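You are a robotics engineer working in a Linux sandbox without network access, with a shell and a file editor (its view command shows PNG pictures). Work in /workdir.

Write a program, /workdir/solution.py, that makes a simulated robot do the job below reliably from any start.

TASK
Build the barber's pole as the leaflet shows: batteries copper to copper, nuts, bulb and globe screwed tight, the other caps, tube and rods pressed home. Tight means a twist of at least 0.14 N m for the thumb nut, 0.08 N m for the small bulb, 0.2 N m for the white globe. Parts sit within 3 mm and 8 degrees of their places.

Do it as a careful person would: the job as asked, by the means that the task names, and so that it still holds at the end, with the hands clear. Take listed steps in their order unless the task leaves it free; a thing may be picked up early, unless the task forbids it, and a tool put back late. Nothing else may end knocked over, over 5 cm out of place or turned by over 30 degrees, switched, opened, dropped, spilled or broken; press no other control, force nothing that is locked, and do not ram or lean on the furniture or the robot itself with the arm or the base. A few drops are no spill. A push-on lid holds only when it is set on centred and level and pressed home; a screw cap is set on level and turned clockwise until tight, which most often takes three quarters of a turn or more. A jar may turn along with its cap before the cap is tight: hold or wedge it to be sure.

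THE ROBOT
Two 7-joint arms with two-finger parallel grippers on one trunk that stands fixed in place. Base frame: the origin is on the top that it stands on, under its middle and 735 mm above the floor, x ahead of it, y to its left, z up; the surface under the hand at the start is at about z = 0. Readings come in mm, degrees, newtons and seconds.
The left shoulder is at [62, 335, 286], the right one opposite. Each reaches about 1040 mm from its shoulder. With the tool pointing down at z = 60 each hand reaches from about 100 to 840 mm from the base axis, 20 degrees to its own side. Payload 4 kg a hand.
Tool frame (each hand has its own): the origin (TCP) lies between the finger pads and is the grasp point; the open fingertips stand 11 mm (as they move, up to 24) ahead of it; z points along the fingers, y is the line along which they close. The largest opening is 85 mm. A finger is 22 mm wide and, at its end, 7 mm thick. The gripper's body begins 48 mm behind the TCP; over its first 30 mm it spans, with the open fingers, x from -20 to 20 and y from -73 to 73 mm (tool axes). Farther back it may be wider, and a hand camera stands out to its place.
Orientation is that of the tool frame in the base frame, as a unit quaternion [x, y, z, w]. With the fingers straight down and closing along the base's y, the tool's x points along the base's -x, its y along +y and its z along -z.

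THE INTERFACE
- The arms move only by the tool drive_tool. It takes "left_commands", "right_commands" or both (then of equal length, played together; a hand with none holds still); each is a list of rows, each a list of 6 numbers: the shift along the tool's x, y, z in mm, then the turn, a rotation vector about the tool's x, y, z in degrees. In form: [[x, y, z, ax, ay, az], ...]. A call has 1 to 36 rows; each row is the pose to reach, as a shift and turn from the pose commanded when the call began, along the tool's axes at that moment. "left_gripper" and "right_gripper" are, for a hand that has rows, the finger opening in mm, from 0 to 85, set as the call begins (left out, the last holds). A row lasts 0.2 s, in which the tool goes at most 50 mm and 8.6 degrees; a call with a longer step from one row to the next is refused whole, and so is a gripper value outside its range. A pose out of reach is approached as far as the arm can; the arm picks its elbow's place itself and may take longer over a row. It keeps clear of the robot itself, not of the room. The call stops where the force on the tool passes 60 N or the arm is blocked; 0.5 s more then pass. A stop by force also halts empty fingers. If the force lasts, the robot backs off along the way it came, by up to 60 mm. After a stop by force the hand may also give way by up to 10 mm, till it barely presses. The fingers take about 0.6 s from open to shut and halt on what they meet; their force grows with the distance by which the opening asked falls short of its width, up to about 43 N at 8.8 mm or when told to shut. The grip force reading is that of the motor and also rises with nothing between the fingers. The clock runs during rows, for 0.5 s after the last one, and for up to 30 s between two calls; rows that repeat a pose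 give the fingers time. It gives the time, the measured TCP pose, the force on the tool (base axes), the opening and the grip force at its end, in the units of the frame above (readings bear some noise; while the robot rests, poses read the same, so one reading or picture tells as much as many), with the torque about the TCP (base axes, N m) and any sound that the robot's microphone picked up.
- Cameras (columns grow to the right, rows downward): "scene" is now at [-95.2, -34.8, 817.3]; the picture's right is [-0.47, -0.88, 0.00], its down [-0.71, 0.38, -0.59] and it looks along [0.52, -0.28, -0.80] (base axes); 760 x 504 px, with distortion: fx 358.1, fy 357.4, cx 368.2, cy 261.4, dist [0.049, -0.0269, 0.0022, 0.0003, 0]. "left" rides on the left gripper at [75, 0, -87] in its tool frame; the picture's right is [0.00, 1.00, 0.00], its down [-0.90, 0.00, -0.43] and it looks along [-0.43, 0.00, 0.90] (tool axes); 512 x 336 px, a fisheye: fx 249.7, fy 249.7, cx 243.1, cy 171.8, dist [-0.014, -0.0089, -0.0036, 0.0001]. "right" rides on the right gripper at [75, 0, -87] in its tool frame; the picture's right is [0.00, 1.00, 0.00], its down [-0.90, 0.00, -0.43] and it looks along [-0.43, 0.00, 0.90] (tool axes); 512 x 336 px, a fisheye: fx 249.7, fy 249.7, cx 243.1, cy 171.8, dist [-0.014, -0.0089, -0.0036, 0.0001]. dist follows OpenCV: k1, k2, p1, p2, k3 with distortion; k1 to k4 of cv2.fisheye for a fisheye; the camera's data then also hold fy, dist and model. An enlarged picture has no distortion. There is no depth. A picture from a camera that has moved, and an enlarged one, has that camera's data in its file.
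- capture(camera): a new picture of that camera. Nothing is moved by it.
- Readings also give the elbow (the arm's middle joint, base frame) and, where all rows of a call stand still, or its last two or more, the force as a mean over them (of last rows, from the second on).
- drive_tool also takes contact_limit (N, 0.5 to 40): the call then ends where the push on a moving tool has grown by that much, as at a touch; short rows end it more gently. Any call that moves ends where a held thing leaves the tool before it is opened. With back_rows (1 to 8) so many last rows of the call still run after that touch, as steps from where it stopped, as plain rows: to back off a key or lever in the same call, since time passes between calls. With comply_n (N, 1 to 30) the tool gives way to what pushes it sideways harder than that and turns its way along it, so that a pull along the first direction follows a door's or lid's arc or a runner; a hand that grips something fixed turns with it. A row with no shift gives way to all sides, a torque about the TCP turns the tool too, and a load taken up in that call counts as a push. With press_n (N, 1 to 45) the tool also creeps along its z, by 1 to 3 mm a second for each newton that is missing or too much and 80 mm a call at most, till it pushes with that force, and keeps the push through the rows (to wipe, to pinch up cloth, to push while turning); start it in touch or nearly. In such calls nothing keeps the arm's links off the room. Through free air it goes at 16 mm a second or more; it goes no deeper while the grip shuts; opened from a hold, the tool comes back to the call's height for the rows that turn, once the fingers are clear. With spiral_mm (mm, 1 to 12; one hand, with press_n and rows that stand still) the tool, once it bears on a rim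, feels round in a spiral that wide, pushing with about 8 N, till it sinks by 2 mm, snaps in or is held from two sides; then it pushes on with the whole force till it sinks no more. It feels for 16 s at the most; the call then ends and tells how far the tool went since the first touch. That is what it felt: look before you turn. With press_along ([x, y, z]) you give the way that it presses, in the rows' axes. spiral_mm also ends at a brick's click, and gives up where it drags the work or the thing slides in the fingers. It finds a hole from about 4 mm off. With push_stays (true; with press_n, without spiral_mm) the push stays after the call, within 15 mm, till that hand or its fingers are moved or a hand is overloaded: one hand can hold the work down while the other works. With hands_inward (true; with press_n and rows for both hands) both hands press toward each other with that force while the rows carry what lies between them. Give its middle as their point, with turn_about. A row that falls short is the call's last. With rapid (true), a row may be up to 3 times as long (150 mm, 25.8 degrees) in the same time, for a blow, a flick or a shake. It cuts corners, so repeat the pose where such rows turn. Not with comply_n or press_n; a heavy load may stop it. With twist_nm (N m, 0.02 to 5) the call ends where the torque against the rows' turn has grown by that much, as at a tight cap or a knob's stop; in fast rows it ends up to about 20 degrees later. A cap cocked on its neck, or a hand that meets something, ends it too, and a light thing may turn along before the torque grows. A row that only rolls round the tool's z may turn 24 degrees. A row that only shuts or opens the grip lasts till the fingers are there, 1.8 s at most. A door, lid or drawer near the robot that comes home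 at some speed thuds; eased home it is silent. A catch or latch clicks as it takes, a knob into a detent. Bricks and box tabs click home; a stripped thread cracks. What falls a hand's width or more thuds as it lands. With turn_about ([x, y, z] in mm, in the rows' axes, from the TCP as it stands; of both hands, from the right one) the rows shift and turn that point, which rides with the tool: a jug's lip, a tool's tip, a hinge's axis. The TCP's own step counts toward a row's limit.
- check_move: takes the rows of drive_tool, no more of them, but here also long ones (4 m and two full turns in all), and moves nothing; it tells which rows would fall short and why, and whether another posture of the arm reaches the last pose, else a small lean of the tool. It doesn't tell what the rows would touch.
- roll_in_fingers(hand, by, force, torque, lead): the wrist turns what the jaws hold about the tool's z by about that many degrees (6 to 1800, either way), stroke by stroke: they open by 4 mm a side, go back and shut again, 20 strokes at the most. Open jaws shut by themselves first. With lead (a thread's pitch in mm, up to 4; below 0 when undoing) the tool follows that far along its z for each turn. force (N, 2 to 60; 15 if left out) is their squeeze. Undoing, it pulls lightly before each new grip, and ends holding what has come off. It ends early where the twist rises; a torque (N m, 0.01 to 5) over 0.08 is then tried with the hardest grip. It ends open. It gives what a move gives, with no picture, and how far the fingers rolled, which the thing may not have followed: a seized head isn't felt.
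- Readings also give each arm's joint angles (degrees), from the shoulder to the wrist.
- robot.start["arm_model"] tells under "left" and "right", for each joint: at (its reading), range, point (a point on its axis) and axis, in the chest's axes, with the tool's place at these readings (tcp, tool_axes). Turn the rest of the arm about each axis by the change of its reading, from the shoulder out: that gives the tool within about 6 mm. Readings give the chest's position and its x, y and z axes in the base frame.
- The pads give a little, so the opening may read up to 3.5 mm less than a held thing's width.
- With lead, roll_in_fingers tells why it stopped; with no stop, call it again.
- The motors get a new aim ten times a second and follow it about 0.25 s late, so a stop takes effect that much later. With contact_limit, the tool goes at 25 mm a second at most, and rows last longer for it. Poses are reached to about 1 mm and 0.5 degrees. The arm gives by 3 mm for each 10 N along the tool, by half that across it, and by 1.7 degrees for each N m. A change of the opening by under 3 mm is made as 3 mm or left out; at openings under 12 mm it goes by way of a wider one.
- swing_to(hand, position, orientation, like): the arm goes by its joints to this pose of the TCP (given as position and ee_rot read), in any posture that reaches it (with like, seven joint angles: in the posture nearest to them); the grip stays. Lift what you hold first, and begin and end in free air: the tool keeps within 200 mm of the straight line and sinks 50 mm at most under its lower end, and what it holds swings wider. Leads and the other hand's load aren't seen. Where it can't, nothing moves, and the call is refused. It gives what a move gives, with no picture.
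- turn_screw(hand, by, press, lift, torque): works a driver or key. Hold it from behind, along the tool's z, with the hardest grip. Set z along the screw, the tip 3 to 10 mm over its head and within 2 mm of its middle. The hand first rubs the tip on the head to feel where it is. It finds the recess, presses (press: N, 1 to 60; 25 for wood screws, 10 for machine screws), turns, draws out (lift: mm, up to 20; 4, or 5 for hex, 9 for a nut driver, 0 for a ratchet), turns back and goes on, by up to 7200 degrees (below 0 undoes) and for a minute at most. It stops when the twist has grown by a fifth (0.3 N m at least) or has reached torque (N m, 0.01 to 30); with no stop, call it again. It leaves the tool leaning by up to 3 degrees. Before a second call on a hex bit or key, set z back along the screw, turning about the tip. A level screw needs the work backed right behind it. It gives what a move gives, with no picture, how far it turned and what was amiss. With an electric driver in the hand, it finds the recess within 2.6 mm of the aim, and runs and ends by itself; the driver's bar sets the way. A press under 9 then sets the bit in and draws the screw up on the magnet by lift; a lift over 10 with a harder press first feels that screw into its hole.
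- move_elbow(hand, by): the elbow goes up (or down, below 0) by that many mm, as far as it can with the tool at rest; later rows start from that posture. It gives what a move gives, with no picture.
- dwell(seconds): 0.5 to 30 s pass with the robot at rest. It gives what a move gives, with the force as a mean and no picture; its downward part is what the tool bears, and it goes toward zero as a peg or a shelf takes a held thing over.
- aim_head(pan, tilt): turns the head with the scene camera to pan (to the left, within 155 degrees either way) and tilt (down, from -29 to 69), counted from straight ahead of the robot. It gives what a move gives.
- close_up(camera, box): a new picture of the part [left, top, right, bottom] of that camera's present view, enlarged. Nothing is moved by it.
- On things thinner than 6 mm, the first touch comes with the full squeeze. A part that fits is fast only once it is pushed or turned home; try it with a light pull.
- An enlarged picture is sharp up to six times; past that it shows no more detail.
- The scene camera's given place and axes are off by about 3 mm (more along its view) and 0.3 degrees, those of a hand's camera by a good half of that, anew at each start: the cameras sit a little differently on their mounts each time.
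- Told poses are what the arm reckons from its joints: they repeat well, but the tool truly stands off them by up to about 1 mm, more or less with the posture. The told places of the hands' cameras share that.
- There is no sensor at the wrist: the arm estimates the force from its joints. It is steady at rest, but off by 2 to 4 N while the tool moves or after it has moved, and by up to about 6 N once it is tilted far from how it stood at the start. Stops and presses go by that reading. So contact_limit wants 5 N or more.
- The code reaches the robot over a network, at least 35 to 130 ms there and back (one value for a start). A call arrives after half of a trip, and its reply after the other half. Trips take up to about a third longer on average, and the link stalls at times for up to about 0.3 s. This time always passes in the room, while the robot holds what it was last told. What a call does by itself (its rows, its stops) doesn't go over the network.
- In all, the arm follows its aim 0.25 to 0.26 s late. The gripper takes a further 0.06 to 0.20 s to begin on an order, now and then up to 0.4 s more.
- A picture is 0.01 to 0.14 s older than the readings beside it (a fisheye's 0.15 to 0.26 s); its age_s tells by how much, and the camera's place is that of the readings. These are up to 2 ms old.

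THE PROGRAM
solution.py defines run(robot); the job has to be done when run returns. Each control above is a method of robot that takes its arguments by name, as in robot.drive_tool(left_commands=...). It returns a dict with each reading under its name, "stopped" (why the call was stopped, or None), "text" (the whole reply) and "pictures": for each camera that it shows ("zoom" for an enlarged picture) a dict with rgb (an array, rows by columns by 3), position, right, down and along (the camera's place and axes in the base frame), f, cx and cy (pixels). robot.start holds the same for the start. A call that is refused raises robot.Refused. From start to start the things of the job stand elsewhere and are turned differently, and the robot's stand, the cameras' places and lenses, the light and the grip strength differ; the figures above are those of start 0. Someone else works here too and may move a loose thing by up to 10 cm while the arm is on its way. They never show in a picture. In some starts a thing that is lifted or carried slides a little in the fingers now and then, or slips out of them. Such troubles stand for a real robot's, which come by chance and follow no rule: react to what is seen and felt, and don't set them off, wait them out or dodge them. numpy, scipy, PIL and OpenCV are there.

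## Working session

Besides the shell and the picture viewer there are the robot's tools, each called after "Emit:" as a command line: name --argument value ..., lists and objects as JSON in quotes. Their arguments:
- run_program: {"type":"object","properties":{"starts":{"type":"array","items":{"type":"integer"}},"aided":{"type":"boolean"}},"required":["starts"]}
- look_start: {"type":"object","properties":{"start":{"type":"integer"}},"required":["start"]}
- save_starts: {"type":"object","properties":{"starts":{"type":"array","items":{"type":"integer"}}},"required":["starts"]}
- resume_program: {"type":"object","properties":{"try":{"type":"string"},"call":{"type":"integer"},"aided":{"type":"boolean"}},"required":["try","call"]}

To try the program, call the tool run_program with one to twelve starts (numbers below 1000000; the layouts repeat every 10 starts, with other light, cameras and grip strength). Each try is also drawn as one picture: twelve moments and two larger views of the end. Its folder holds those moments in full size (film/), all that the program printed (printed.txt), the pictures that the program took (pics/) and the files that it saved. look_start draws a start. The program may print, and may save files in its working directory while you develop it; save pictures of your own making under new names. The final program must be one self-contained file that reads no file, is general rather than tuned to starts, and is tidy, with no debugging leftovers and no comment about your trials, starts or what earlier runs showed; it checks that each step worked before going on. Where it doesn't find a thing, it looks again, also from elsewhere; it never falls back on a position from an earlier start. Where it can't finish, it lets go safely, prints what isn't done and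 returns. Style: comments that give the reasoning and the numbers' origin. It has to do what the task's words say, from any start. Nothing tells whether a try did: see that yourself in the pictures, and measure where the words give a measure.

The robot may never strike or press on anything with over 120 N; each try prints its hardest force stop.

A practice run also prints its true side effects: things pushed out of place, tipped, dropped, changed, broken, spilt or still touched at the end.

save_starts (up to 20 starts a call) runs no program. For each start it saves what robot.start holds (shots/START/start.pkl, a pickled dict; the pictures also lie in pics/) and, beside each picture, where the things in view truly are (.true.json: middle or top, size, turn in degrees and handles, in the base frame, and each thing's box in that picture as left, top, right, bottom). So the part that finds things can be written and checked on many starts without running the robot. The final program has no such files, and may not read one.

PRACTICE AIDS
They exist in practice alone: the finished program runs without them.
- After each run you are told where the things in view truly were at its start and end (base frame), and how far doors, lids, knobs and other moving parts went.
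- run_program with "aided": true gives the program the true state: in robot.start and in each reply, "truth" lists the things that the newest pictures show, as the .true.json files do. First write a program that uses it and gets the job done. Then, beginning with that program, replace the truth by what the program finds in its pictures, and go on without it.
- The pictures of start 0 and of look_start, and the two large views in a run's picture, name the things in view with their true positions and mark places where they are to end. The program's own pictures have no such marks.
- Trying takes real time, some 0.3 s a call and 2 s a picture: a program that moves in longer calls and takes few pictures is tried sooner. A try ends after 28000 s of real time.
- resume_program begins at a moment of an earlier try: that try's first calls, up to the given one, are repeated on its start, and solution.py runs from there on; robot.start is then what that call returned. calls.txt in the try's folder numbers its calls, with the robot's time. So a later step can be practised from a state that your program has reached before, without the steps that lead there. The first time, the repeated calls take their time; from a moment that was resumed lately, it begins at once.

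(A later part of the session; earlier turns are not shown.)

```bash
cd /workdir; cat src/g_room.py src/h_find.py
```

```text
# ----------------------------------------------------------------------------- keeping clear

class Thing:
    """One part of the kit and where it is; part tells how it lies.  In the hand, held is its pose
    in the tool's frame, and seen is that pose as the camera had it when the part was taken."""

    def __init__(self, part, pose):
        self.kind, self.part, self.pose = part, part, pose
        self.seated = self.built = False        # let go in its place; found right there
        self.astray = self.fallen = False       # it has to be looked for; it has been on its side
        self.flipped = False                    # it is upside down, though it does not look so
        self.hold, self.held, self.seen = HOLDS.get(part), None, None
        self.misfits = 0
        self.homes = [pose]                     # the racks and seats that it may drop back into

    def __str__(self):
        return "the " + self.part.name


# The robot's own column and the feet of its arms, measured in pictures.
OWN_BODY = np.vstack([body.surface(14) for body in (
    post(56, 0, 60), Block((-95, -33, 60), (73, 33, 110)), post(19, 0, 600).moved(shift(-5, 0, 100) @ turn(y=-7)),
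    post(60, 0, 300, *SHOULDER[:2]), post(60, 0, 300, SHOULDER[0], -SHOULDER[1]))])


def hand_boxes(opening, free=0.0):
    """The hand in the tool's frame, as pairs of corners, measured in pictures of it.  What lies
    between the fingers counts as hand, but for the width that is left free."""
    half, tip = opening / 2, tip_reach(opening)
    fingers = [((-11, free / 2, -50), (11, half + 13, tip)), ((-17, free / 2, -50), (17, half + 36, tip - 35))]
    return fingers + [((x0, -y1, z0), (x1, -y0, z1)) for (x0, y0, z0), (x1, y1, z1) in fingers] + [
        ((-20, -half / 2 - 54, -110), (20, half / 2 + 54, -30)),                # the fingers' links
        ((-54, -44, -330), (44, 44, -70)),                                      # body and wrist
        ((40, -20, -125), (102, 20, -72)), ((40, -48, -190), (88, 48, -115))]   # camera


def clearance(poses, boxes, points):
    """The least gap between the points and the boxes of a tool that takes these poses, up to 40 mm."""
    least = 40.0
    for pose in poses:
        x, y, z = np.float32(carry(inv(pose), points).T)
        for (x0, y0, z0), (x1, y1, z1) in boxes:
            near = (z < z1 + least) & (z > z0 - least) & (x < x1 + least) & (x > x0 - least)
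            if near.any():
                beyond = [np.maximum(np.maximum(low - v[near], v[near] - high), 0)
                          for v, low, high in ((x, x0, x1), (y, y0, y1), (z, z0, z1))]
                least = min(least, math.sqrt(sum(b * b for b in beyond).min()))
    return least


def forearm_gap(pose, points):
    """The forearm is 100 mm thick."""
    along, off = forearm(pose), points - carry(pose, [0, 0, -WRIST_BACK])
    return np.linalg.norm(off - np.outer(np.clip(off @ along, -314, 0), along), axis=1).min(initial=90) - 50


def at_height(pose, z):
    """The tool moved along its own axis to this height."""
    return pose @ shift(z=(z - pose[2, 3]) / pose[2, 2])


def backed(pose, z):
    return at_height(pose, max(z, pose[2, 3]))


class Lost(Trouble):
    """The part has left the fingers."""


class Mover:
    """Takes the hand, and what it carries, about the table."""

    def __init__(self, robot):
        self.arm = Arm(robot)
        self.left = LeftArm(self.arm)
        self.things = []
        self.fixed = OWN_BODY       # points on all that stays where it is

    def built(self, part=None):
        return [thing for thing in self.things if thing.built and part in (None, thing.part)]

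    @property
    def carried(self):
        return next((thing for thing in self.things if thing.held is not None), None)

    def obstacles(self, *but):
        return np.vstack([self.fixed] + [carry(thing.pose, thing.part.cloud) for thing in self.things
                                       if thing.held is None and thing not in but])

    def gap(self, poses, opening, points):
        """The clearance of the hand, of what it carries, and of the forearm over the pole's top."""
        least, thing = clearance(poses, hand_boxes(opening), points), self.carried
        if thing:
            least = min(least, clearance([pose @ thing.held for pose in poses], [thing.part.box], points))
        return min(least, self.headroom(poses[-1]))

    def headroom(self, pose):
        return min((forearm_gap(pose, carry(thing.pose, thing.part.cloud)) for thing in self.built()
                    if thing.pose[2, 3] > 190 and reachable(pose, 0)), default=40.0)

    def after(self, stopped):
        """Keeps track of what is carried."""
        thing = self.carried
        if thing:
            thing.pose = self.arm.pose @ thing.held
            if self.arm.opening < thing.hold.width - 5 or "left the tool" in (stopped or ""):
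                thing.held, thing.astray, thing.fallen = None, True, True
                raise Lost(f"{thing} slipped out of the fingers")
        return stopped

    def move(self, *goals, **options):
        """Goes through the goals, and once more to the last if the arm has ended beside it."""
        for way in (goals, goals[-1:]):
            stopped = self.after(self.arm.go(*way, **options))
            if stopped and "contact_limit" not in options:
                raise Trouble("the arm was stopped: " + stopped)
            short = np.linalg.norm((goals[-1] - self.arm.pose)[:3, 3])
            if stopped or short < 4:
                return stopped
            log('SHORT', (self.arm.pose - goals[-1])[:3, 3].round(1), snd(self.arm))
            if short > 25:      # the straight way from here may not be free
                break
        raise Trouble("the arm fell short of its goal")

    def raised(self, pose, z):
        """The pose at another height.  An empty hand goes there along its fingers if the arm reaches
        that far, a part straight up."""
        along = at_height(pose, z)
        return along if not self.carried and reachable(along, 0) else shift(z=z - pose[2, 3]) @ pose

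    def route(self, corners, goal, opening, points, dearest):
        """Cuts the level way through the corners into stretches, and raises each till it has 16 mm
        to everything (more for a long part; less near its ends, if those have less).  Returns what it costs by length and
        height, and its poses; nothing, if it costs more than dearest."""
        stations, bends, lowest = corners[:1], [], corners[0][2, 3]
        for corner in corners[1:]:
            stations = stations + line(stations[-1], corner, 40)
            bends.append(len(stations) - 1)
        first, last = (self.gap([pose], opening, points) - 0.5 for pose in (self.arm.aim, goal))
        heights, cost, room = [], 0.0, self.carried.part.room if self.carried else 14
        for here, there in zip(stations, stations[1:]):
            enough = min(room + 2, max(first, room - 4) + apart(here, stations[0]) / 4, max(last, 3) + apart(there, stations[-1]) / 4)
            for z in lowest + np.r_[0:60:8, 64:400:15]:
                price = (apart(here, there) + 1) * (z - lowest + 100)
                if cost + price > dearest:
                    return None
                stretch = line(self.raised(here, z), self.raised(there, z), 14)
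                if reachable(stretch[-1], 0) and self.gap(stretch, opening, points) >= enough:
                    break
            else:
                return None
            heights.append(z)
            cost += price
        if self.carried:        # one hill only
            heights = np.minimum(np.maximum.accumulate(heights), np.maximum.accumulate(heights[::-1])[::-1])
        else:
            heights = [max(heights)] * len(heights)
        way = [self.raised(station, z) for k, (station, before, beyond)
               in enumerate(zip(stations, [None, *heights], [*heights, None])) if before != beyond or k in bends
               for z in dict.fromkeys((before, beyond)) if z is not None]
        # Under the plate's rim, higher up is not always freer: go over it all once more.
        legs = zip([self.arm.aim] + way, way + [goal], [first] + [3] * (len(way) - 1) + [last])
        if all(self.gap(line(here, there, 14), opening, points) >= min(enough, 3) - 1 for here, there, enough in legs):
            return cost, way
        return None

    def travel(self, goal, grip=None):
        """Up, across, and in.  A part is carried low, and round what is tall rather
        than over it, and slowly, so that it neither falls nor rolls far if it slips."""
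        self.arm.lift_elbow()
        start, points, thing = self.arm.aim, self.obstacles(), self.carried
        opening = max(self.arm.opening, grip or 0)
        lowest = tip_reach(opening) + 50
        if thing:
            lowest = thing.part.room - 2 + max(pose[2, 3] - carry(pose @ thing.held, thing.part.cloud)[:, 2].min()
                                               for pose in (start, goal))
        if not thing or apart(start, goal) < 30:
            lowest = max(lowest, min(start[2, 3], goal[2, 3]))
        first, last = self.raised(start, lowest), self.raised(goal, lowest)
        best = self.route([first, last], goal, opening, points, math.inf)
        if not best or thing and max(pose[2, 3] for pose in best[1]) > max(start[2, 3], goal[2, 3]) + 40:
            for end, azimuth in itertools.product((last, first), range(0, 360, 45)):
                beside = shift(*carry(turn(z=azimuth), [110, 0, 0])) @ end
                if reachable(beside):
                    best = self.route([first, beside, last], goal, opening, points, best[0] if best else math.inf) or best
        if not best:
            raise Trouble("the hand finds no free way")
        way = best[1]
        if way[0][2, 3] < start[2, 3] and not thing:
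            way[0] = start      # an empty hand comes down on a slope
        if way[0][2, 3] > start[2, 3] + 5 and grip:
            self.move(way.pop(0))
        log('  travel', int(start[2, 3]), [int(T[2, 3]) for T in way], int(goal[2, 3]))
        self.move(*way, goal, step=24 if thing else 45, grip=grip, settle=True)
        jl(self.arm)


# ----------------------------------------------------------------------------- finding things

def nearest(pose, part, yaw):
    """Of the poses in which the part looks as it does in this one, that nearest to the yaw."""
    return pose @ turn(z=yaw - yaw_of(pose) - wrap(yaw - yaw_of(pose), part.period)) if part.period else pose


class Finder(Mover):
    """Finds the parts with the right hand's camera."""

    # Two arcs round the shoulder (radius, bearing, the tool's lean) cover all that the arm reaches
    # of the table: from 540 mm up, a picture shows 270 mm to either side.
    SURVEY = [(560, bearing, 25.5) for bearing in (-20, 5, 30, 55, 80)] + [(325, bearing, 12) for bearing in (80, 45, 10)]

    def __init__(self, robot):
        super().__init__(robot)
        self.eyes = Eyes(self.arm)
        self.hull, self.spots = None, []        # the outline of the kit, and places that are sure to be on the table
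        self.easel = None                       # the near corner of the easel, which stands along x and toward -y

    def survey_pose(self, radius, azimuth, lean):
        return camera_at(np.r_[SHOULDER[:2], 0] + carry(turn(z=azimuth), [radius, 0, 540]), azimuth + 180, lean)

    def survey(self, turned):
        views = []
        for radius, azimuth, lean in self.SURVEY:
            self.travel(self.survey_pose(radius, azimuth + turned, lean), grip=85)
            views.append(self.eyes.picture(carry(self.arm.pose @ CAMERA, [0, 0, 500]), 266))
        return views

    def standing(self, part, pose):
        """The known things that would be in the way of this part."""
        return [thing for thing in self.things if apart(pose, thing.pose) < 0.75 * (part.radius + thing.part.radius)]

    def sightings(self, views, guesses):
        """(score, part, pose) for pairs of a part and the height that it stands at, best first.
        What a second picture bears out counts for more."""
        found = []
        for part, rest in guesses:
            seen = [(score, pose, view) for view in views for score, pose in
                    search(view, part, view.eye[:2], 0.6 * (view.eye[2] - part.level - rest) + 10, rest, KIT[part.kind] + 2)]
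            for score, pose, view in seen:
                second = max((s for s, other, where in seen if where is not view and apart(pose, other) < 7), default=0)
                found.append((score + 0.4 * second, part, pose))
        return sorted((entry for entry in found if entry[0] > 0.3), key=lambda entry: -entry[0])

    def take_stock(self):
        """Finds the whole kit, in up to three rounds from different places."""
        wanted = [part for part, count in KIT.items() for _ in range(count)]
        for turned in (0, 12, -7):
            for _, part, pose in self.sightings(self.survey(turned), {(part, part.rest) for part in wanted}):
                if part in wanted and not self.standing(part, pose):
                    wanted.remove(part)
                    self.things.append(Thing(part, pose))
                    log('stock %.2f' % _, part.name, pose[:2, 3].round(), round(yaw_of(pose)))
            if not wanted:
                return
        raise Trouble("not found: " + ", ".join(part.name for part in wanted))

    def map_table(self, foot):
        """The racks stay where their parts were found.  The kit is laid out along the table, all
        between its parts is table, and the leaflet leans on an easel behind the cover and the batteries."""
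        places = np.float32([thing.pose[:2, 3] for thing in self.things])
        x, y = np.linalg.svd(places - places.mean(axis=0))[2][0]
        table = upright(*foot.pose[:2, 3], 0, math.degrees(math.atan2(y, x)) + 180 * (y > 0))
        front = min([-130] + [(inv(table) @ thing.pose)[1, 3] - thing.part.radius - 25
                              for thing in self.things if thing.part in (COVER, BATTERY)])
        self.easel = table @ shift(45, front)
        easel = [(x, -back, z) for x in range(0, 555, 20) for back in range(0, 160, 10) for z in range(int(1.6 * back), -1, -20)
                 if x == 0 or z > 1.6 * back - 20]
        self.fixed = np.vstack([OWN_BODY, carry(self.easel, easel)] + [carry(thing.pose, thing.part.rack) for thing in self.things])
        self.hull = cv2.convexHull(places)
        self.spots = [spot for spot in carry(table, [(x, y, 0) for x in range(-450, 451, 30) for y in range(-240, 241, 30)])
                      if self.outside(spot) < -25]

    def outside(self, point):
        """How far the point lies outside the kit as it was laid out."""
        return -cv2.pointPolygonTest(self.hull, point[:2].tolist(), True)

    def hover(self, point, distance, yaw, slant=0.0):
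        """Takes the camera over the point, at about this distance and yaw: straight over it, or
        drawn back by that share of the distance."""
        grip = 50 if self.arm.opening < 30 and not self.carried else None       # shut fingers block the view
        points = self.obstacles()
        options = sorted(itertools.product(range(0, 240, 30), (0, 12, -12, 25), range(-180, 180, 15)),
                         key=lambda option: option[0] + 2 * abs(option[1]) + abs(option[2]) * (0.5 + 3 * slant))
        for higher, lean, turned in options:
            pose = camera_at(point + carry(turn(z=yaw + turned), [-slant, 0, 1]) * (distance + higher), yaw + turned, lean)
            if reachable(pose) and self.gap([pose], grip or self.arm.opening, points) > 20:
                return self.travel(pose, grip=grip)
        raise Trouble("the camera cannot get over a place")

    def screens(self, frame, *but):
        """The bodies of what is built or carried, in the given frame.  The tube hides nothing."""
        return [body.moved(inv(frame) @ thing.pose) for thing in self.things
                if (thing.built or thing.held is not None) and thing.part is not TUBE and thing not in but
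                for body in thing.part.bodies]

    def locate(self, thing, yaw):
        """Measures a thing that stands within 18 mm of where it was."""
        part, point = thing.part, carry(thing.pose, [0, 0, thing.part.level])
        self.hover(point, 175 + part.radius, yaw)
        found = search(self.eyes.picture(point, part.radius + 22), part, point[:2], 18, thing.pose[2, 3])
        log(' close look', part.name, [(round(s, 2), T[:2, 3].round(1).tolist(), round(yaw_of(T), 1)) for s, T in found[:2]])
        if not found or found[0][0] < 0.35:
            raise Trouble(f"{thing} is not where it was")
        thing.pose = nearest(found[0][1], part, yaw_of(thing.pose))

    def floors(self, point, beyond):
        """The heights of the table, and of the flat tops that come this near to the point."""
        return [0.0] + [thing.pose[2, 3] + thing.part.level for thing in self.things
                        if thing.part in (FOOT, COVER, PLATE) and not thing.astray
                        and np.linalg.norm(thing.pose[:2, 3] - point[:2]) < thing.part.radius + beyond]

    def guesses(self, thing, point, beyond):
        """How and how high a thing that has gone astray may rest near the point."""
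        lies = [part for part in TOPPLED if part.kind is thing.kind and part.tilt < 180]
        return list(itertools.product([thing.kind] + lies, self.floors(point, beyond))) + [
            (thing.kind, home[2, 3]) for home in thing.homes if home[2, 3] and np.linalg.norm(home[:2, 3] - point[:2]) < 25]

    def places(self, thing):
        """Where to look for a thing: where it was, then round there, then all over the table.  Near
        places come first, and those far outside the kit last: the table's edge looks like a rod."""
        def doubt(sighting):
            score, _, pose = sighting
            return apart(pose, tried[0]) / 2000 + max(self.outside(pose[:3, 3]) - 40, 0) / 125 - score

        tried, was = [thing.pose], thing.pose[:3, 3]
        yield was
        for turned in (None, 0, 12):
            if turned is None:
                point = np.r_[was[:2], max(self.floors(was, 0)) / 2]
                self.hover(point, 400, tilt_and_yaw(self.arm.aim)[1])
                seen = self.sightings([self.eyes.picture(point, 210)], self.guesses(thing, was, 120))
            else:
                seen = self.sightings(self.survey(turned), self.guesses(thing, was, -math.inf))
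            log(' seen', [(round(s, 2), p.tilt, *np.int32(T[:3, 3]).tolist()) for s, p, T in seen[:6]])
            enough = len(tried) + 4
            for _, part, pose in sorted(seen, key=doubt):
                if len(tried) < enough and self.may_be(thing, part, pose) and all(apart(pose, T) > 18 for T in tried):
                    tried.append(pose)
                    yield pose[:3, 3]

    def others_at(self, thing, part, pose):
        """The other things that are known to stand just there."""
        middle = carry(pose, [0, 0, part.level])
        return [other for other in self.things if other is not thing and other.part.radius < 35
                and apart(pose, other.pose) < other.part.radius + 3
                and abs(carry(other.pose, [0, 0, other.part.level])[2] - middle[2]) < 40]

    def may_be(self, thing, part, pose):
        """Whether the place is free, or else has a thing that may have been taken for this one:
        from afar, a nut and the finial look much alike.  What shows on the leaflet is only a drawing."""
        x, y, _ = (inv(self.easel) @ pose)[:3, 3]
        return (x < -20 or y > 0) and all(not thing.fallen and {thing.kind, other.kind} == {NUT, FINIAL} and not other.built
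                   for other in self.others_at(thing, part, pose))

    def examine(self, thing, point):
        """Looks for the thing near the point from above, and then from one side, which tells how
        high it lies and how it slopes.  Returns the best account as (score, part, pose)."""
        guesses = self.guesses(thing, point, 15)
        self.hover(np.r_[point[:2], max(part.level + rest for part, rest in guesses)],
                   175 + thing.kind.radius, tilt_and_yaw(self.arm.aim)[1])
        eye = (self.arm.pose @ CAMERA)[2, 3]
        above = self.eyes.picture(np.r_[point[:2], 0],
                                  max((part.radius + 28) * eye / (eye - part.level - rest) for part, rest in guesses))
        found = sorted(((score, part, pose) for part, rest in guesses for score, pose in search(above, part, point[:2], 25, rest, 2)
                        if score > 0.2 and self.may_be(thing, part, pose)), key=lambda entry: -entry[0])[:4]
        log(' above', '#%d' % self.arm.robot.n, [(round(s, 2), p.tilt, *np.int32(T[:3, 3]).tolist(), round(yaw_of(T))) for s, p, T in found])
        if not found:
            return 0.0, None, None
        _, part, pose = found[0]
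        across = [tilt_and_yaw(self.arm.aim)[1]] if part.round else [yaw_of(pose) + side for side in (-90, 90)]
        middle = carry(pose, [0, 0, part.level])
        self.hover(middle, 150 + part.radius, min(across, key=lambda yaw: abs(wrist_roll(upright(*middle, yaw) @ DOWN))), slant=0.5)
        aside, accounts = self.eyes.picture(middle, part.radius + 25), []
        for _, part, pose in found:
            score, pose = weigh(above, aside, part, pose, self.screens(pose, thing))
            accounts.append((score, part, pose))
        log(' aside', [(round(s, 2), p.tilt, *T[:3, 3].round(1).tolist(), round(math.degrees(math.asin(T[2, 0])))) for s, p, T in accounts], tru(self.arm, rep.name, pose))
        score, part, pose = max(accounts, key=lambda entry: entry[0])
        if part.tilt and part.kind is ROD:
            log(' ends', [round(float(shoulder_shows((above, aside), part, T)), 3) for T in (pose, pose @ part.reverse)])
            pose = max(pose, pose @ part.reverse, key=lambda way: shoulder_shows((above, aside), part, way))
        return score, part, pose

    def find(self, thing):
        """Finds a thing that has been moved or has fallen, however it lies."""
        best = 0.0, None, None
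        for point in self.places(thing):
            with contextlib.suppress(*FAULTS):      # a place may be out of the camera's reach
                best = max(best, self.examine(thing, point), key=lambda entry: entry[0])
            if best[0] > 0.4:       # less is taken only for want of anything better
                break
        score, part, pose = best
        if score < 0.24:
            raise Trouble(f"{thing} is nowhere to be seen")
        for other in self.others_at(thing, part, pose):
            other.pose = thing.pose
        # Where both ends look alike: the foot stays near where it came down.
        x, y, _ = (pose - thing.pose)[:3, 3]
        heading = math.degrees(math.atan2(y, x)) if part.tilt and not thing.part.tilt else yaw_of(thing.pose)
        thing.part, thing.pose = part, nearest(pose, part, heading)

    def calibrate(self, foot):
        """The camera sits some 2 mm and 0.2 degrees off its place on the hand, and the fits are
        tighter than that.  Looks from all round the foot show the error, two heights tell a shift
        from a tilt, and with the camera instead of the tool over the foot a turn shows too."""
        ahead = bearing(foot.pose @ DOWN) + 170
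        try:
            self.locate(foot, ahead - 120)
        except Trouble:
            self.find(foot)
        middle, points, views = carry(foot.pose, [0, 0, FLOOR_Z]), self.obstacles(), []
        for yaw, height, aside in ((-120, 120, 75), (-120, 120, 0), (-120, 240, 0), (-40, 120, 75), (0, 120, 0),
                                   (0, 240, 0), (40, 120, 75), (120, 120, 75), (120, 120, 0), (120, 240, 0)):
            pose = upright(*middle, ahead + yaw) @ shift(aside, 0, height) @ DOWN
            while self.gap([pose], self.arm.opening, points) < 20:
                pose = shift(z=15) @ pose
            self.travel(pose)
            views.append(self.eyes.picture(middle, 110))
        self.eyes.mount, foot.pose = fit_mount(views, FOOT.bodies, foot.pose)
        log('mount', (inv(CAMERA)@self.eyes.mount)[:3, 3].round(2), rotvec(inv(CAMERA)@self.eyes.mount).round(2), foot.pose[:2, 3].round(2), round(yaw_of(foot.pose), 2))

    def base_of(self, seat):
        """The largest part of the work that shows from over the seat."""
        return (self.built(seat.support) if seat.support is COVER else self.built(PLATE) or self.built(COVER) or self.built(FOOT))[0]

    def sight(self, seat, yaw):
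        """Measures the work from straight over the seat, as each step may nudge it: first the whole
        of it by its largest part, then the seat by its own marks.  Returns the seat's pose."""
        support, base = self.built(seat.support)[0], self.base_of(seat)
        top = max(thing.pose[2, 3] + thing.part.height for thing in self.built())
        for attempt in range(3):
            point = carry(support.pose @ seat.place, [0, 0, seat.rim])
            self.hover(point, max(190, top + 130 - point[2]) + 40 * attempt, yaw + 30 * attempt)
            eye, middle = (self.arm.pose @ CAMERA)[2, 3], carry(base.pose, [0, 0, base.part.level])
            view = self.eyes.picture(middle, max(base.part.radius + 12, 0.36 * (eye - middle[2]) * (seat.part is PLATE)))
            pose, score = fit(view, base.part.bodies, base.pose, screens=self.screens(base.pose, base), x=5, y=5, az=4)
            log(' sight %.2f' % score, (pose - base.pose)[:2, 3].round(1), '%.1f' % wrap(yaw_of(pose) - yaw_of(base.pose)))
            if score < 0.16:
                pose = self.find_work(base, yaw)
            change = pose @ inv(base.pose)
            for thing in self.built():
                thing.pose = change @ thing.pose
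            if score < 0.16:
                continue
            if not seat.marks:
                return support.pose @ seat.place
            screens = [] if seat.part is PLATE else self.screens(support.pose, support)
            at = support.pose @ seat.place
            pose, score = fit(view, seat.marks, support.pose, frame=at, screens=screens, x=3, y=3,
                              **({"az": 3} if seat.part in (COVER, PLATE) else {}))
            log(' marks %.2f' % score, (pose @ seat.place - at)[:2, 3].round(1), '%.1f' % wrap(yaw_of(pose) - yaw_of(at)))
            if score > 0.25:
                return pose @ seat.place
        raise Trouble(f"the place of the {seat.part.name} does not show")

    def find_work(self, base, yaw):
        """The pose of the work's largest part, if someone has pushed the work aside."""
        point = carry(base.pose, [0, 0, base.part.level])
        self.hover(point, 400, yaw)
        found = search(self.eyes.picture(point, 200), base.part, point[:2], 130, base.pose[2, 3])
        log(' find work', [(round(s, 2), T[:2, 3].round(1).tolist(), round(yaw_of(T), 1)) for s, T in found[:2]])
        return nearest(found[0][1], base.part, yaw_of(base.pose)) if found and found[0][0] > 0.2 else base.pose
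```

```bash
cd /workdir; cat src/i_take.py; cat src/z_run.py
```

```text
# ----------------------------------------------------------------------------- handling things

class Handler(Finder):
    """Takes parts up, and sets them on their feet again if they have fallen."""

    def plan(self, thing, goal):
        """The best hold on the thing and its tool poses: one that takes the thing, and one that has
        it at the goal.  Nothing, if the hand has no room."""
        best = math.inf, None
        for hold in holds_of(thing.part):
            if best[0] > 60:        # what a gap of 2 mm costs
                best = min(best, self.grips(thing, hold, goal), key=lambda entry: entry[0])
        if best[0] < 400: log(' plan %.0f' % best[0], 'along', best[1].along, 'w', best[1].width, 'lean %.0f' % np.linalg.norm(tilt_and_yaw(best[2])[0]), 'rolls %.0f %.0f' % (wrist_roll(best[2]), wrist_roll(best[3])))
        return best[1:] if best[0] < 400 else None

    def grips(self, thing, hold, goal):
        """Tries the tool's yaws and leans with this hold.  Narrow gaps cost most, then leaning, then
        rolling the wrist.  Returns the least cost, the hold and the two tool poses."""
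        part = thing.part
        points, boxes = self.obstacles(thing), hand_boxes(hold.open, hold.width) + hand_boxes(hold.width, hold.width)
        anyway = range(0, 360, 10)
        goals = [goal @ turn(z=yaw) for yaw in anyway] if part.period == 0 else [goal]
        roll, best = wrist_roll(self.arm.aim), (math.inf, None)

        def cost(pose, rise):
            if not (reachable(pose) and reachable(shift(z=rise) @ pose)):
                return math.inf
            lowest = min(carry(pose, [[x, 0, tip_reach(hold.width)] for x in (-11, 11)])[:, 2])
            gap = min(clearance([pose, shift(z=26) @ pose], boxes, points[points[:, 2] > lowest - 1]), max(self.headroom(pose), 0))
            return 100 / (gap + 0.1) ** 2 + 150 / (gap + 5) + (wrist_roll(pose) / 90) ** 2

        def blind(pose):        # the camera has to see a rod's lower end, so it stays outside the tube
            return part is ROD and goal[2, 3] > 20 and pose[:2, 0] @ (goal - self.built(COVER)[0].pose)[:2, 3] < 0

        for lean in (0, 8, -8, 16, -16, 24, -24, 32, -32):
            if best[0] < 3 * abs(lean) or abs(lean) > 16 and goal[2, 3] > 205:      # there the left hand is near
                break
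            # Leaning lowers one corner of the fingertips, which are 22 mm wide.
            tips = shift(hold.along, 0, hold.tips + 11 * abs(math.sin(math.radians(lean))))
            tool = DOWN @ turn(y=lean) @ shift(x=-hold.aside, z=-tip_reach(hold.width))
            puts = None
            for grip in (tips @ turn(z=yaw) @ tool for yaw in hold.yaws or anyway):
                if puts is None or part.period:
                    puts = [(cost(at @ grip, 40), at @ grip) for at in goals if not blind(at @ grip)]
                taking, first = cost(thing.pose @ grip, 100), wrist_roll(thing.pose @ grip)
                for putting, put in puts:
                    total = taking + putting + 3 * abs(lean) + (abs(first - roll) + abs(wrist_roll(put) - first)) / 30
                    if total < best[0]:
                        best = total, hold, thing.pose @ grip, put
        return best

    def planned(self, thing, goal):
        plan = self.plan(thing, goal)
        if not plan:
            raise Trouble(f"the hand cannot get at {thing}")
        thing.hold = plan[0]
        return plan[1:]

    def close_on(self, thing, grasp):
        """Goes down round the thing and shuts the fingers."""
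        arm, hold = self.arm, thing.hold
        if self.move(grasp, step=8, contact_limit=8) and arm.pose[2, 3] > grasp[2, 3] + 2.5:
            raise Trouble(f"the fingers met something on their way down to {thing}")
        if abs(arm.fingers(hold.shut) - hold.width) > 3.5:
            log('NOHOLD', arm.opening, arm.now['right_gripper_force'], snd(arm))
            raise Trouble(f"the fingers did not get hold of {thing}")
        thing.held = inv(arm.pose) @ thing.pose

    def take(self, thing, goal):
        """Picks the thing up.  Returns the goal, turned as suits the grip if the part is round."""
        grasp, put = self.planned(thing, goal)
        arm, part, hold = self.arm, thing.part, thing.hold
        self.travel(backed(grasp, grasp[2, 3] + part.height - hold.tips + 18), grip=hold.open)
        view = self.eyes.picture(carry(thing.pose, [0, 0, part.level]), min(part.radius + 16, 70))
        _, score = fit(view, part.bodies, thing.pose, frame=level(arm.pose), y=2, z=4)
        log(' still there %.2f' % score, (_ - thing.pose)[:3, 3].round(1))
        if score < 0.3 and not thing.astray:
            raise Trouble(f"{thing} is no longer where it was")
        self.close_on(thing, grasp)
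        # The fingers bring the part's axis into the plane midway between them.
        held = thing.held
        x, y, z = carry(held, [hold.along, 0, hold.tips + 8])
        thing.held = shift(x, 0, z) @ turn(x=math.degrees(math.atan(held[1, 2] / held[2, 2]))) @ shift(-x, -y, -z) @ held
        goal = put @ inv(grasp) @ thing.pose
        thing.seen = self.in_hand(thing, thing.held)[0]
        self.move(shift(z=part.room + part.rack[:, 2].max(initial=0) * (thing.pose[2, 3] > 2)) @ arm.aim, step=15)
        return goal

    def in_hand(self, thing, guess, *wider):
        """The thing's pose in the tool's frame as the camera has it, and the fit's score.  Only
        sideways and up or down is it free: the camera cannot tell its distance as finely.  wider
        are further tries, each as: how much better it has to fit, how much lower it begins, its freedoms."""
        tool, part = self.arm.pose, thing.part
        middle = carry(tool @ guess, [thing.hold.along, 0, 160 if part is ROD else thing.hold.tips + 8])
        view = self.eyes.picture(middle, min(part.radius + 16, 70) + (part.room - 7) * bool(wider))
        frame, tries = shift(*(middle - tool[:3, 3])) @ level(tool), [(0, 0, {"z": 4}), *wider]
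        fits = [fit(view, part.top, shift(z=-lower) @ tool @ guess, frame=shift(z=-lower) @ frame, y=1.5, **free)
                for _, lower, free in tries]
        pose, score = fits[np.argmax([score - margin for (_, score), (margin, _, _) in zip(fits, tries)])]
        log(' in hand', '#%d' % self.arm.robot.n, [(round(s, 2), (inv(tool) @ T - thing.held)[:3, 3].round(1).tolist()) for T, s in (fits[0], (pose, score))], 'w', self.arm.opening)
        return inv(tool) @ pose, score

    def mind_slide(self, thing):
        """Compares the thing in the hand with how it looked when taken, which cancels the errors of
        shape and camera; a change under 2 mm is noise.  It may have slid along the fingers, which
        is tried in steps, since so near the camera it changes its size.  A short part may have
        tipped between the fingers, and a ball-shaped one toward either."""
        part = thing.part
        wider = [(0.05, lower, {"z": 3}) for lower in (-5, *range(5, part.room, 4))]
        if part.height < 100:
            wider.append((0.15, 0, {"z": 5, "ay": 15, **({"ax": 15} if part in (GLOBE, FINIAL) else {})}))
        seen, score = self.in_hand(thing, thing.seen, *wider)
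        if score > 0.35 and np.linalg.norm((seen - thing.seen)[:3, 3]) > 2:
            log(' SLID', (seen - thing.seen)[:3, 3].round(1), rotvec(seen @ inv(thing.seen)).round(1))
            thing.held, thing.seen = seen @ inv(thing.seen) @ thing.held, seen

    def ease(self):
        """After a push the arm's aim lies deeper than the tool, by some 0.4 mm for each newton."""
        for _ in range(2):
            if self.arm.force[2] > 6:
                self.arm.play([shift(z=0.4 * (self.arm.force[2] - 1)) @ self.arm.aim])
                self.arm.aim = self.arm.pose

    def let_go(self, thing):
        self.ease()
        rep(self.arm, thing.held, thing.pose, 'eased')
        thing.pose, thing.held = self.arm.pose @ thing.held, None
        self.arm.fingers(thing.hold.width + 9)

    def set_down(self, thing, height):
        """Lowers the thing in the hand onto the table from about this height."""
        self.move(shift(z=-height - 2) @ self.arm.aim, step=2, contact_limit=5)
        self.let_go(thing)

    def turning(self, thing, pose, spare):
        """How the hand turns a toppled thing at this pose back by up to 90 degrees: its poses over
        the thing, at it, and on the way.  Nothing, if it has no room.  It sets out leaning by 54
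        degrees with the camera on top and ends at 36 the other way, which keeps its body off the table."""
        part, hold = thing.part, HOLDS[thing.part]
        angle, reach = min(part.tilt, 90), tip_reach(hold.width)
        tips = [[x, 0, reach] for x in (-11, 11)]

        def leaning(lean, points, over):
            tool = pose @ shift(*part.grip) @ turn(y=lean) @ DOWN @ shift(z=6 - reach)
            return shift(z=max(over - carry(tool, points)[:, 2].min(), 0)) @ tool

        grasp = leaning(0.6 * angle, tips, 1)
        held = inv(grasp) @ pose
        over = [shift(z=part.height + 15) @ leaning(lean, tips, 1) for lean in (0, 0.6 * angle)]
        way = [leaning(0.6 * angle - a, np.vstack([tips, carry(held, part.cloud)]), 8) for a in np.linspace(0, angle, 14)]
        poses = line(*over, 45)[3::2] + [grasp] + way[::3] + [way[-1] @ shift(z=-50)]
        if not all(limber(T, spare) for T in poses + over):
            return None
        points = self.obstacles(thing)
        gap = min(clearance(poses, hand_boxes(hold.open, hold.width), points), forearm_gap(grasp, points) - 10,
                  clearance([T @ held for T in way[::3]], [part.box], points))
        return (over, grasp, way) if gap > 4 + 8 * spare else None

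    def turn_over(self, thing, over, grasp, way):
        arm, part, thing.hold = self.arm, thing.part, HOLDS[thing.part]
        self.travel(over[0], grip=thing.hold.open)
        try:
            self.move(over[1])
            jl(self.arm, 'leaning')
            self.close_on(thing, grasp)
            if self.after(arm.play(way + way[-1:])):
                raise Trouble(f"the hand was stopped while it turned {thing}")
            jl(self.arm, 'turned')
            self.set_down(thing, 8)
        finally:        # nothing else is planned for a hand that leans so far
            thing.held, back = None, arm.aim @ shift(z=-50)
            arm.fingers(thing.hold.open)
            arm.go(back, level(shift(z=max(thing.kind.height + 50 - back[2, 3], 0)) @ back), step=25)
        thing.part = thing.kind if part.tilt < 180 else next(other for other in TOPPLED if other.kind is thing.kind)
        thing.pose = upright(*carry(thing.pose, part.grip)[:2], 0, tilt_and_yaw(grasp)[1])

    def clearings(self, thing):
        """Poses on the table that leave room all round the thing, the nearest and least turned first."""
        points = self.obstacles(thing)
        for spot in sorted(self.spots, key=lambda spot: np.linalg.norm(spot - thing.pose[:3, 3])):
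            if np.linalg.norm(points[:, :2] - spot[:2], axis=1).min() > thing.part.box[1][1] + 35:
                for turned in sorted(range(-160, 181, 20), key=abs):
                    pose = upright(*spot, yaw_of(thing.pose) + turned)
                    if clearance([pose], [thing.part.box], points) > 30:
                        yield pose

    def set_aside(self, thing, *wishes):
        """Puts the thing in the nearest clearing that meets the first wish, or else the next."""
        if not self.carried:
            self.planned(thing, thing.pose)     # no use looking for a clearing, if it cannot be taken
        for wish in wishes or [lambda pose: True]:
            for pose in filter(wish, self.clearings(thing)):
                if reachable(pose @ inv(thing.held)) if self.carried else self.plan(thing, pose):
                    goal = pose if self.carried else self.take(thing, pose)
                    log(' aside to', goal[:2, 3].round(), round(yaw_of(goal)))
                    self.travel(shift(z=thing.part.room) @ goal @ inv(thing.held))
                    self.set_down(thing, thing.part.room)
                    self.move(backed(self.arm.aim, thing.part.height + 45))
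                    thing.pose, thing.astray = goal, True
                    return
        raise Trouble(f"there is no room on the table for {thing}")

    def set_up(self, thing, goal):
        """Finds a thing that has gone astray, and sees to it that it stands where it can be taken to the goal."""
        def handy(pose):
            here, thing.pose = thing.pose, pose
            plan, thing.pose = self.plan(thing, nearest(goal, thing.part, yaw_of(pose))), here
            return plan

        for _ in range(7):
            self.find(thing)
            if thing.flipped and thing.part is thing.kind:
                thing.part, thing.flipped = UPSIDE_DOWN[thing.kind], False
            # The height was seen to a millimetre or two.  What is over a floor by more is propped on something.
            floor = min(self.guesses(thing, thing.pose[:3, 3], 0), key=lambda guess: abs(guess[1] - thing.pose[2, 3]))[1]
            flat = thing.pose[2, 3] < floor + 3 and thing.pose[2, 2] > 0.997
            if flat:
                thing.pose = upright(*thing.pose[:2, 3], floor, yaw_of(thing.pose))
            if thing.part is thing.kind:
                if flat and handy(thing.pose):
                    thing.astray = False
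                    return
                self.set_aside(thing, lambda pose: abs(wrap(yaw_of(pose) - yaw_of(goal), thing.part.period or 20)) <= 30
                               and handy(pose))
                continue
            thing.fallen = True
            yaws = range(0, 360, 20) if thing.part.round else [0]
            ways = (self.turning(thing, thing.pose @ turn(z=yaw), 0) for yaw in yaws if flat and not floor)
            way = next(filter(None, ways), None)
            if way:
                self.turn_over(thing, *way)
            else:
                self.set_aside(thing, lambda pose: self.turning(thing, pose, 1), lambda pose: self.turning(thing, pose, 0.3))
        raise Trouble(f"{thing} does not stay on its feet")


def run(robot):
    builder, todo = Builder(robot), list(SEATS)
    try:
        builder.get_ready()
        while todo:
            builder.step(todo[0])
            todo.pop(0)
    except FAULTS as trouble:
        print(f"Given up: {trouble}.  Not in place: {', '.join(seat.part.name for seat in todo)}.")
    else:
        print("A part has popped, and may not be pressed home." if builder.loose() > 0 else "The pole is built.")
    builder.withdraw()
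```

```bash
cd /workdir; for r in runs/0[0-4]*; do echo $r $(stat -c %y $r/solution.py | cut -c12-19) $(tail -1 $r/calls.txt | cut -c1-14) $(stat -c %y $r | cut -c12-19); done | head -90; head -3 runs/054_start71/calls.txt; head -3 runs/053_start71/calls.txt;  head -3 runs/047_start61/calls.txt
```

```text
runs/002_start0 20:58:52 7 7.7 s close_ 20:59:13
runs/003_start0 21:00:31 15 14.1 s clos 21:01:01
runs/004_start0 21:02:56 58 66.9 s capt 21:04:45
runs/005_start0 21:08:21 48 83.4 s driv 21:09:59
runs/006_start7 21:13:53 16 25.3 s clos 21:14:44
runs/007_start10 21:17:21 18 27.0 s clos 21:18:11
runs/007_start11 21:16:00 18 27.0 s clos 21:17:15
runs/007_start12 21:15:58 18 27.6 s clos 21:17:16
runs/007_start13 21:17:18 76 61.8 s clos 21:18:58
runs/007_start14 21:16:00 18 27.6 s clos 21:17:16
runs/007_start15 21:15:59 18 27.0 s clos 21:17:15
runs/007_start16 21:16:41 18 27.9 s clos 21:17:44
runs/007_start17 21:16:50 78 65.2 s clos 21:18:43
runs/007_start18 21:16:39 78 62.0 s clos 21:18:36
runs/007_start19 21:16:50 18 27.2 s clos 21:17:47
runs/008_start0 21:27:06 118 167.0 s dr 21:30:37
runs/009_start0 21:36:24 59 91.3 s clos 21:38:38
runs/010_start0 21:46:42 127 186.5 s cl 21:51:20
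runs/011_start0 21:54:03 81 134.8 s clo 21:56:39
runs/012_start0 21:59:18 102 176.6 s dr 22:01:48
runs/013_start0 22:02:44 50 68.2 s driv 22:03:33
runs/014_start0 22:04:17 106 165.5 s dr 22:06:00
runs/015_start0 22:06:59 106 182.8 s dr 22:08:15
runs/016_start0 22:11:40 81 133.1 s che 22:12:35
runs/017_start0 22:13:49 116 185.5 s cl 22:15:56
runs/018_start0 22:20:54 142 282.6 s cl 22:25:10
runs/019_start0 23:36:30 193 463.9 s cl 23:44:29
runs/020_start0 23:45:43 165 280.5 s dr 23:47:38
runs/021_start0 23:48:09 215 359.9 s dr 23:53:21
runs/022_start0 23:58:28 238 434.7 s cl 00:05:03
runs/023_start10 00:09:13 94 113.9 s dri 00:12:58
runs/023_start20 00:09:12 94 116.6 s dri 00:12:54
runs/024_start10 00:31:18 324 608.4 s cl 00:48:52
runs/024_start20 00:31:18 277 538.0 s cl 00:46:58
runs/024_start30 00:31:19 63 99.2 s clos 00:33:34
runs/025_start40 01:07:00 117 213.0 s cl 01:12:13
runs/026_start21 01:55:56 20 35.8 s clos 01:57:28
runs/026_start23 01:55:56 20 36.7 s clos 01:57:28
runs/026_start27 01:55:58 20 36.4 s clos 01:57:19
runs/027_start31 02:01:44 93 223.6 s dri 02:08:54
runs/027_start38 02:01:45 93 205.8 s dri 02:08:21
runs/028_start41 02:11:18 146 273.6 s cl 02:19:13
runs/028_start48 02:11:19 58 117.2 s dri 02:14:16
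runs/029_start52 02:23:19 589 1415.0 s d 03:11:26
runs/029_start55 02:23:19 283 614.9 s dr 02:42:05
runs/029_start58 02:23:20 235 367.3 s dr 02:33:08
runs/030_start52 03:25:47 24 45.9 s clos 03:27:01
runs/030_start58 03:25:49 24 46.3 s clos 03:27:04
runs/031_start61 03:44:24 498 1774.1 s d 04:54:07
runs/031_start63 03:44:23 198 683.1 s dr 04:04:30
runs/031_start64 03:44:21 241 356.6 s dr 03:55:07
runs/032_start61 04:58:49 52 72.6 s clos 05:00:40
runs/032_start63 04:58:49 52 67.9 s clos 05:00:36
runs/032_start64 04:58:49 52 70.2 s clos 05:00:38
runs/033_start61 05:04:42 64 113.6 s dri 05:06:35
runs/033_start63 05:04:42 64 105.3 s dri 05:06:29
runs/033_start64 05:04:41 64 105.9 s dri 05:06:29
runs/034_start61 05:09:41 454 1018.4 s d 05:39:01
runs/034_start62 05:09:43 312 699.0 s dr 05:29:18
runs/034_start64 05:09:41 283 609.0 s dr 05:25:54
runs/035_start61 05:42:36 438 906.0 s dr 06:05:02
runs/036_start61 06:05:50 477 960.4 s dr 06:09:24
runs/037_start61 06:11:25 520 1076.4 s d 06:20:56
runs/038_start61 06:22:22 462 923.4 s cl 06:23:50
runs/039_start61 06:25:37 508 1055.6 s d 06:31:50
runs/040_start61 06:33:10 573 1125.6 s d 06:40:42
runs/041_start61 06:42:06 592 1127.2 s c 06:49:24
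runs/042_start62 06:59:09 34 101.4 s cap 07:01:06
runs/043_start61 07:03:26 497 1028.8 s d 07:07:45
runs/044_start61 07:08:59 520 1082.9 s d 07:16:25
runs/045_start61 07:24:35 532 1152.0 s d 07:34:12
runs/046_start61 07:37:14 635 1353.7 s d 07:52:59
runs/047_start61 08:09:00 595 1187.0 s c 08:18:54
runs/048_start62 08:49:21 383 763.3 s cl 09:09:46
runs/048_start64 08:49:21 312 644.7 s cl 09:06:25
runs/048_start65 08:49:19 457 1049.5 s d 09:21:45
runs/049_start66 09:38:52 663 1478.7 s d 10:26:31
runs/049_start67 09:38:52 729 1524.1 s d 10:28:46
runs/049_start68 09:38:52 713 1506.0 s d 10:27:12
1 6.1 s drive_tool
2 20.5 s swing_to
3 22.1 s drive_tool
1 6.1 s drive_tool
2 20.5 s swing_to
3 22.1 s drive_tool
1 5.6 s drive_tool
2 6.8 s drive_tool
3 15.2 s swing_to
```

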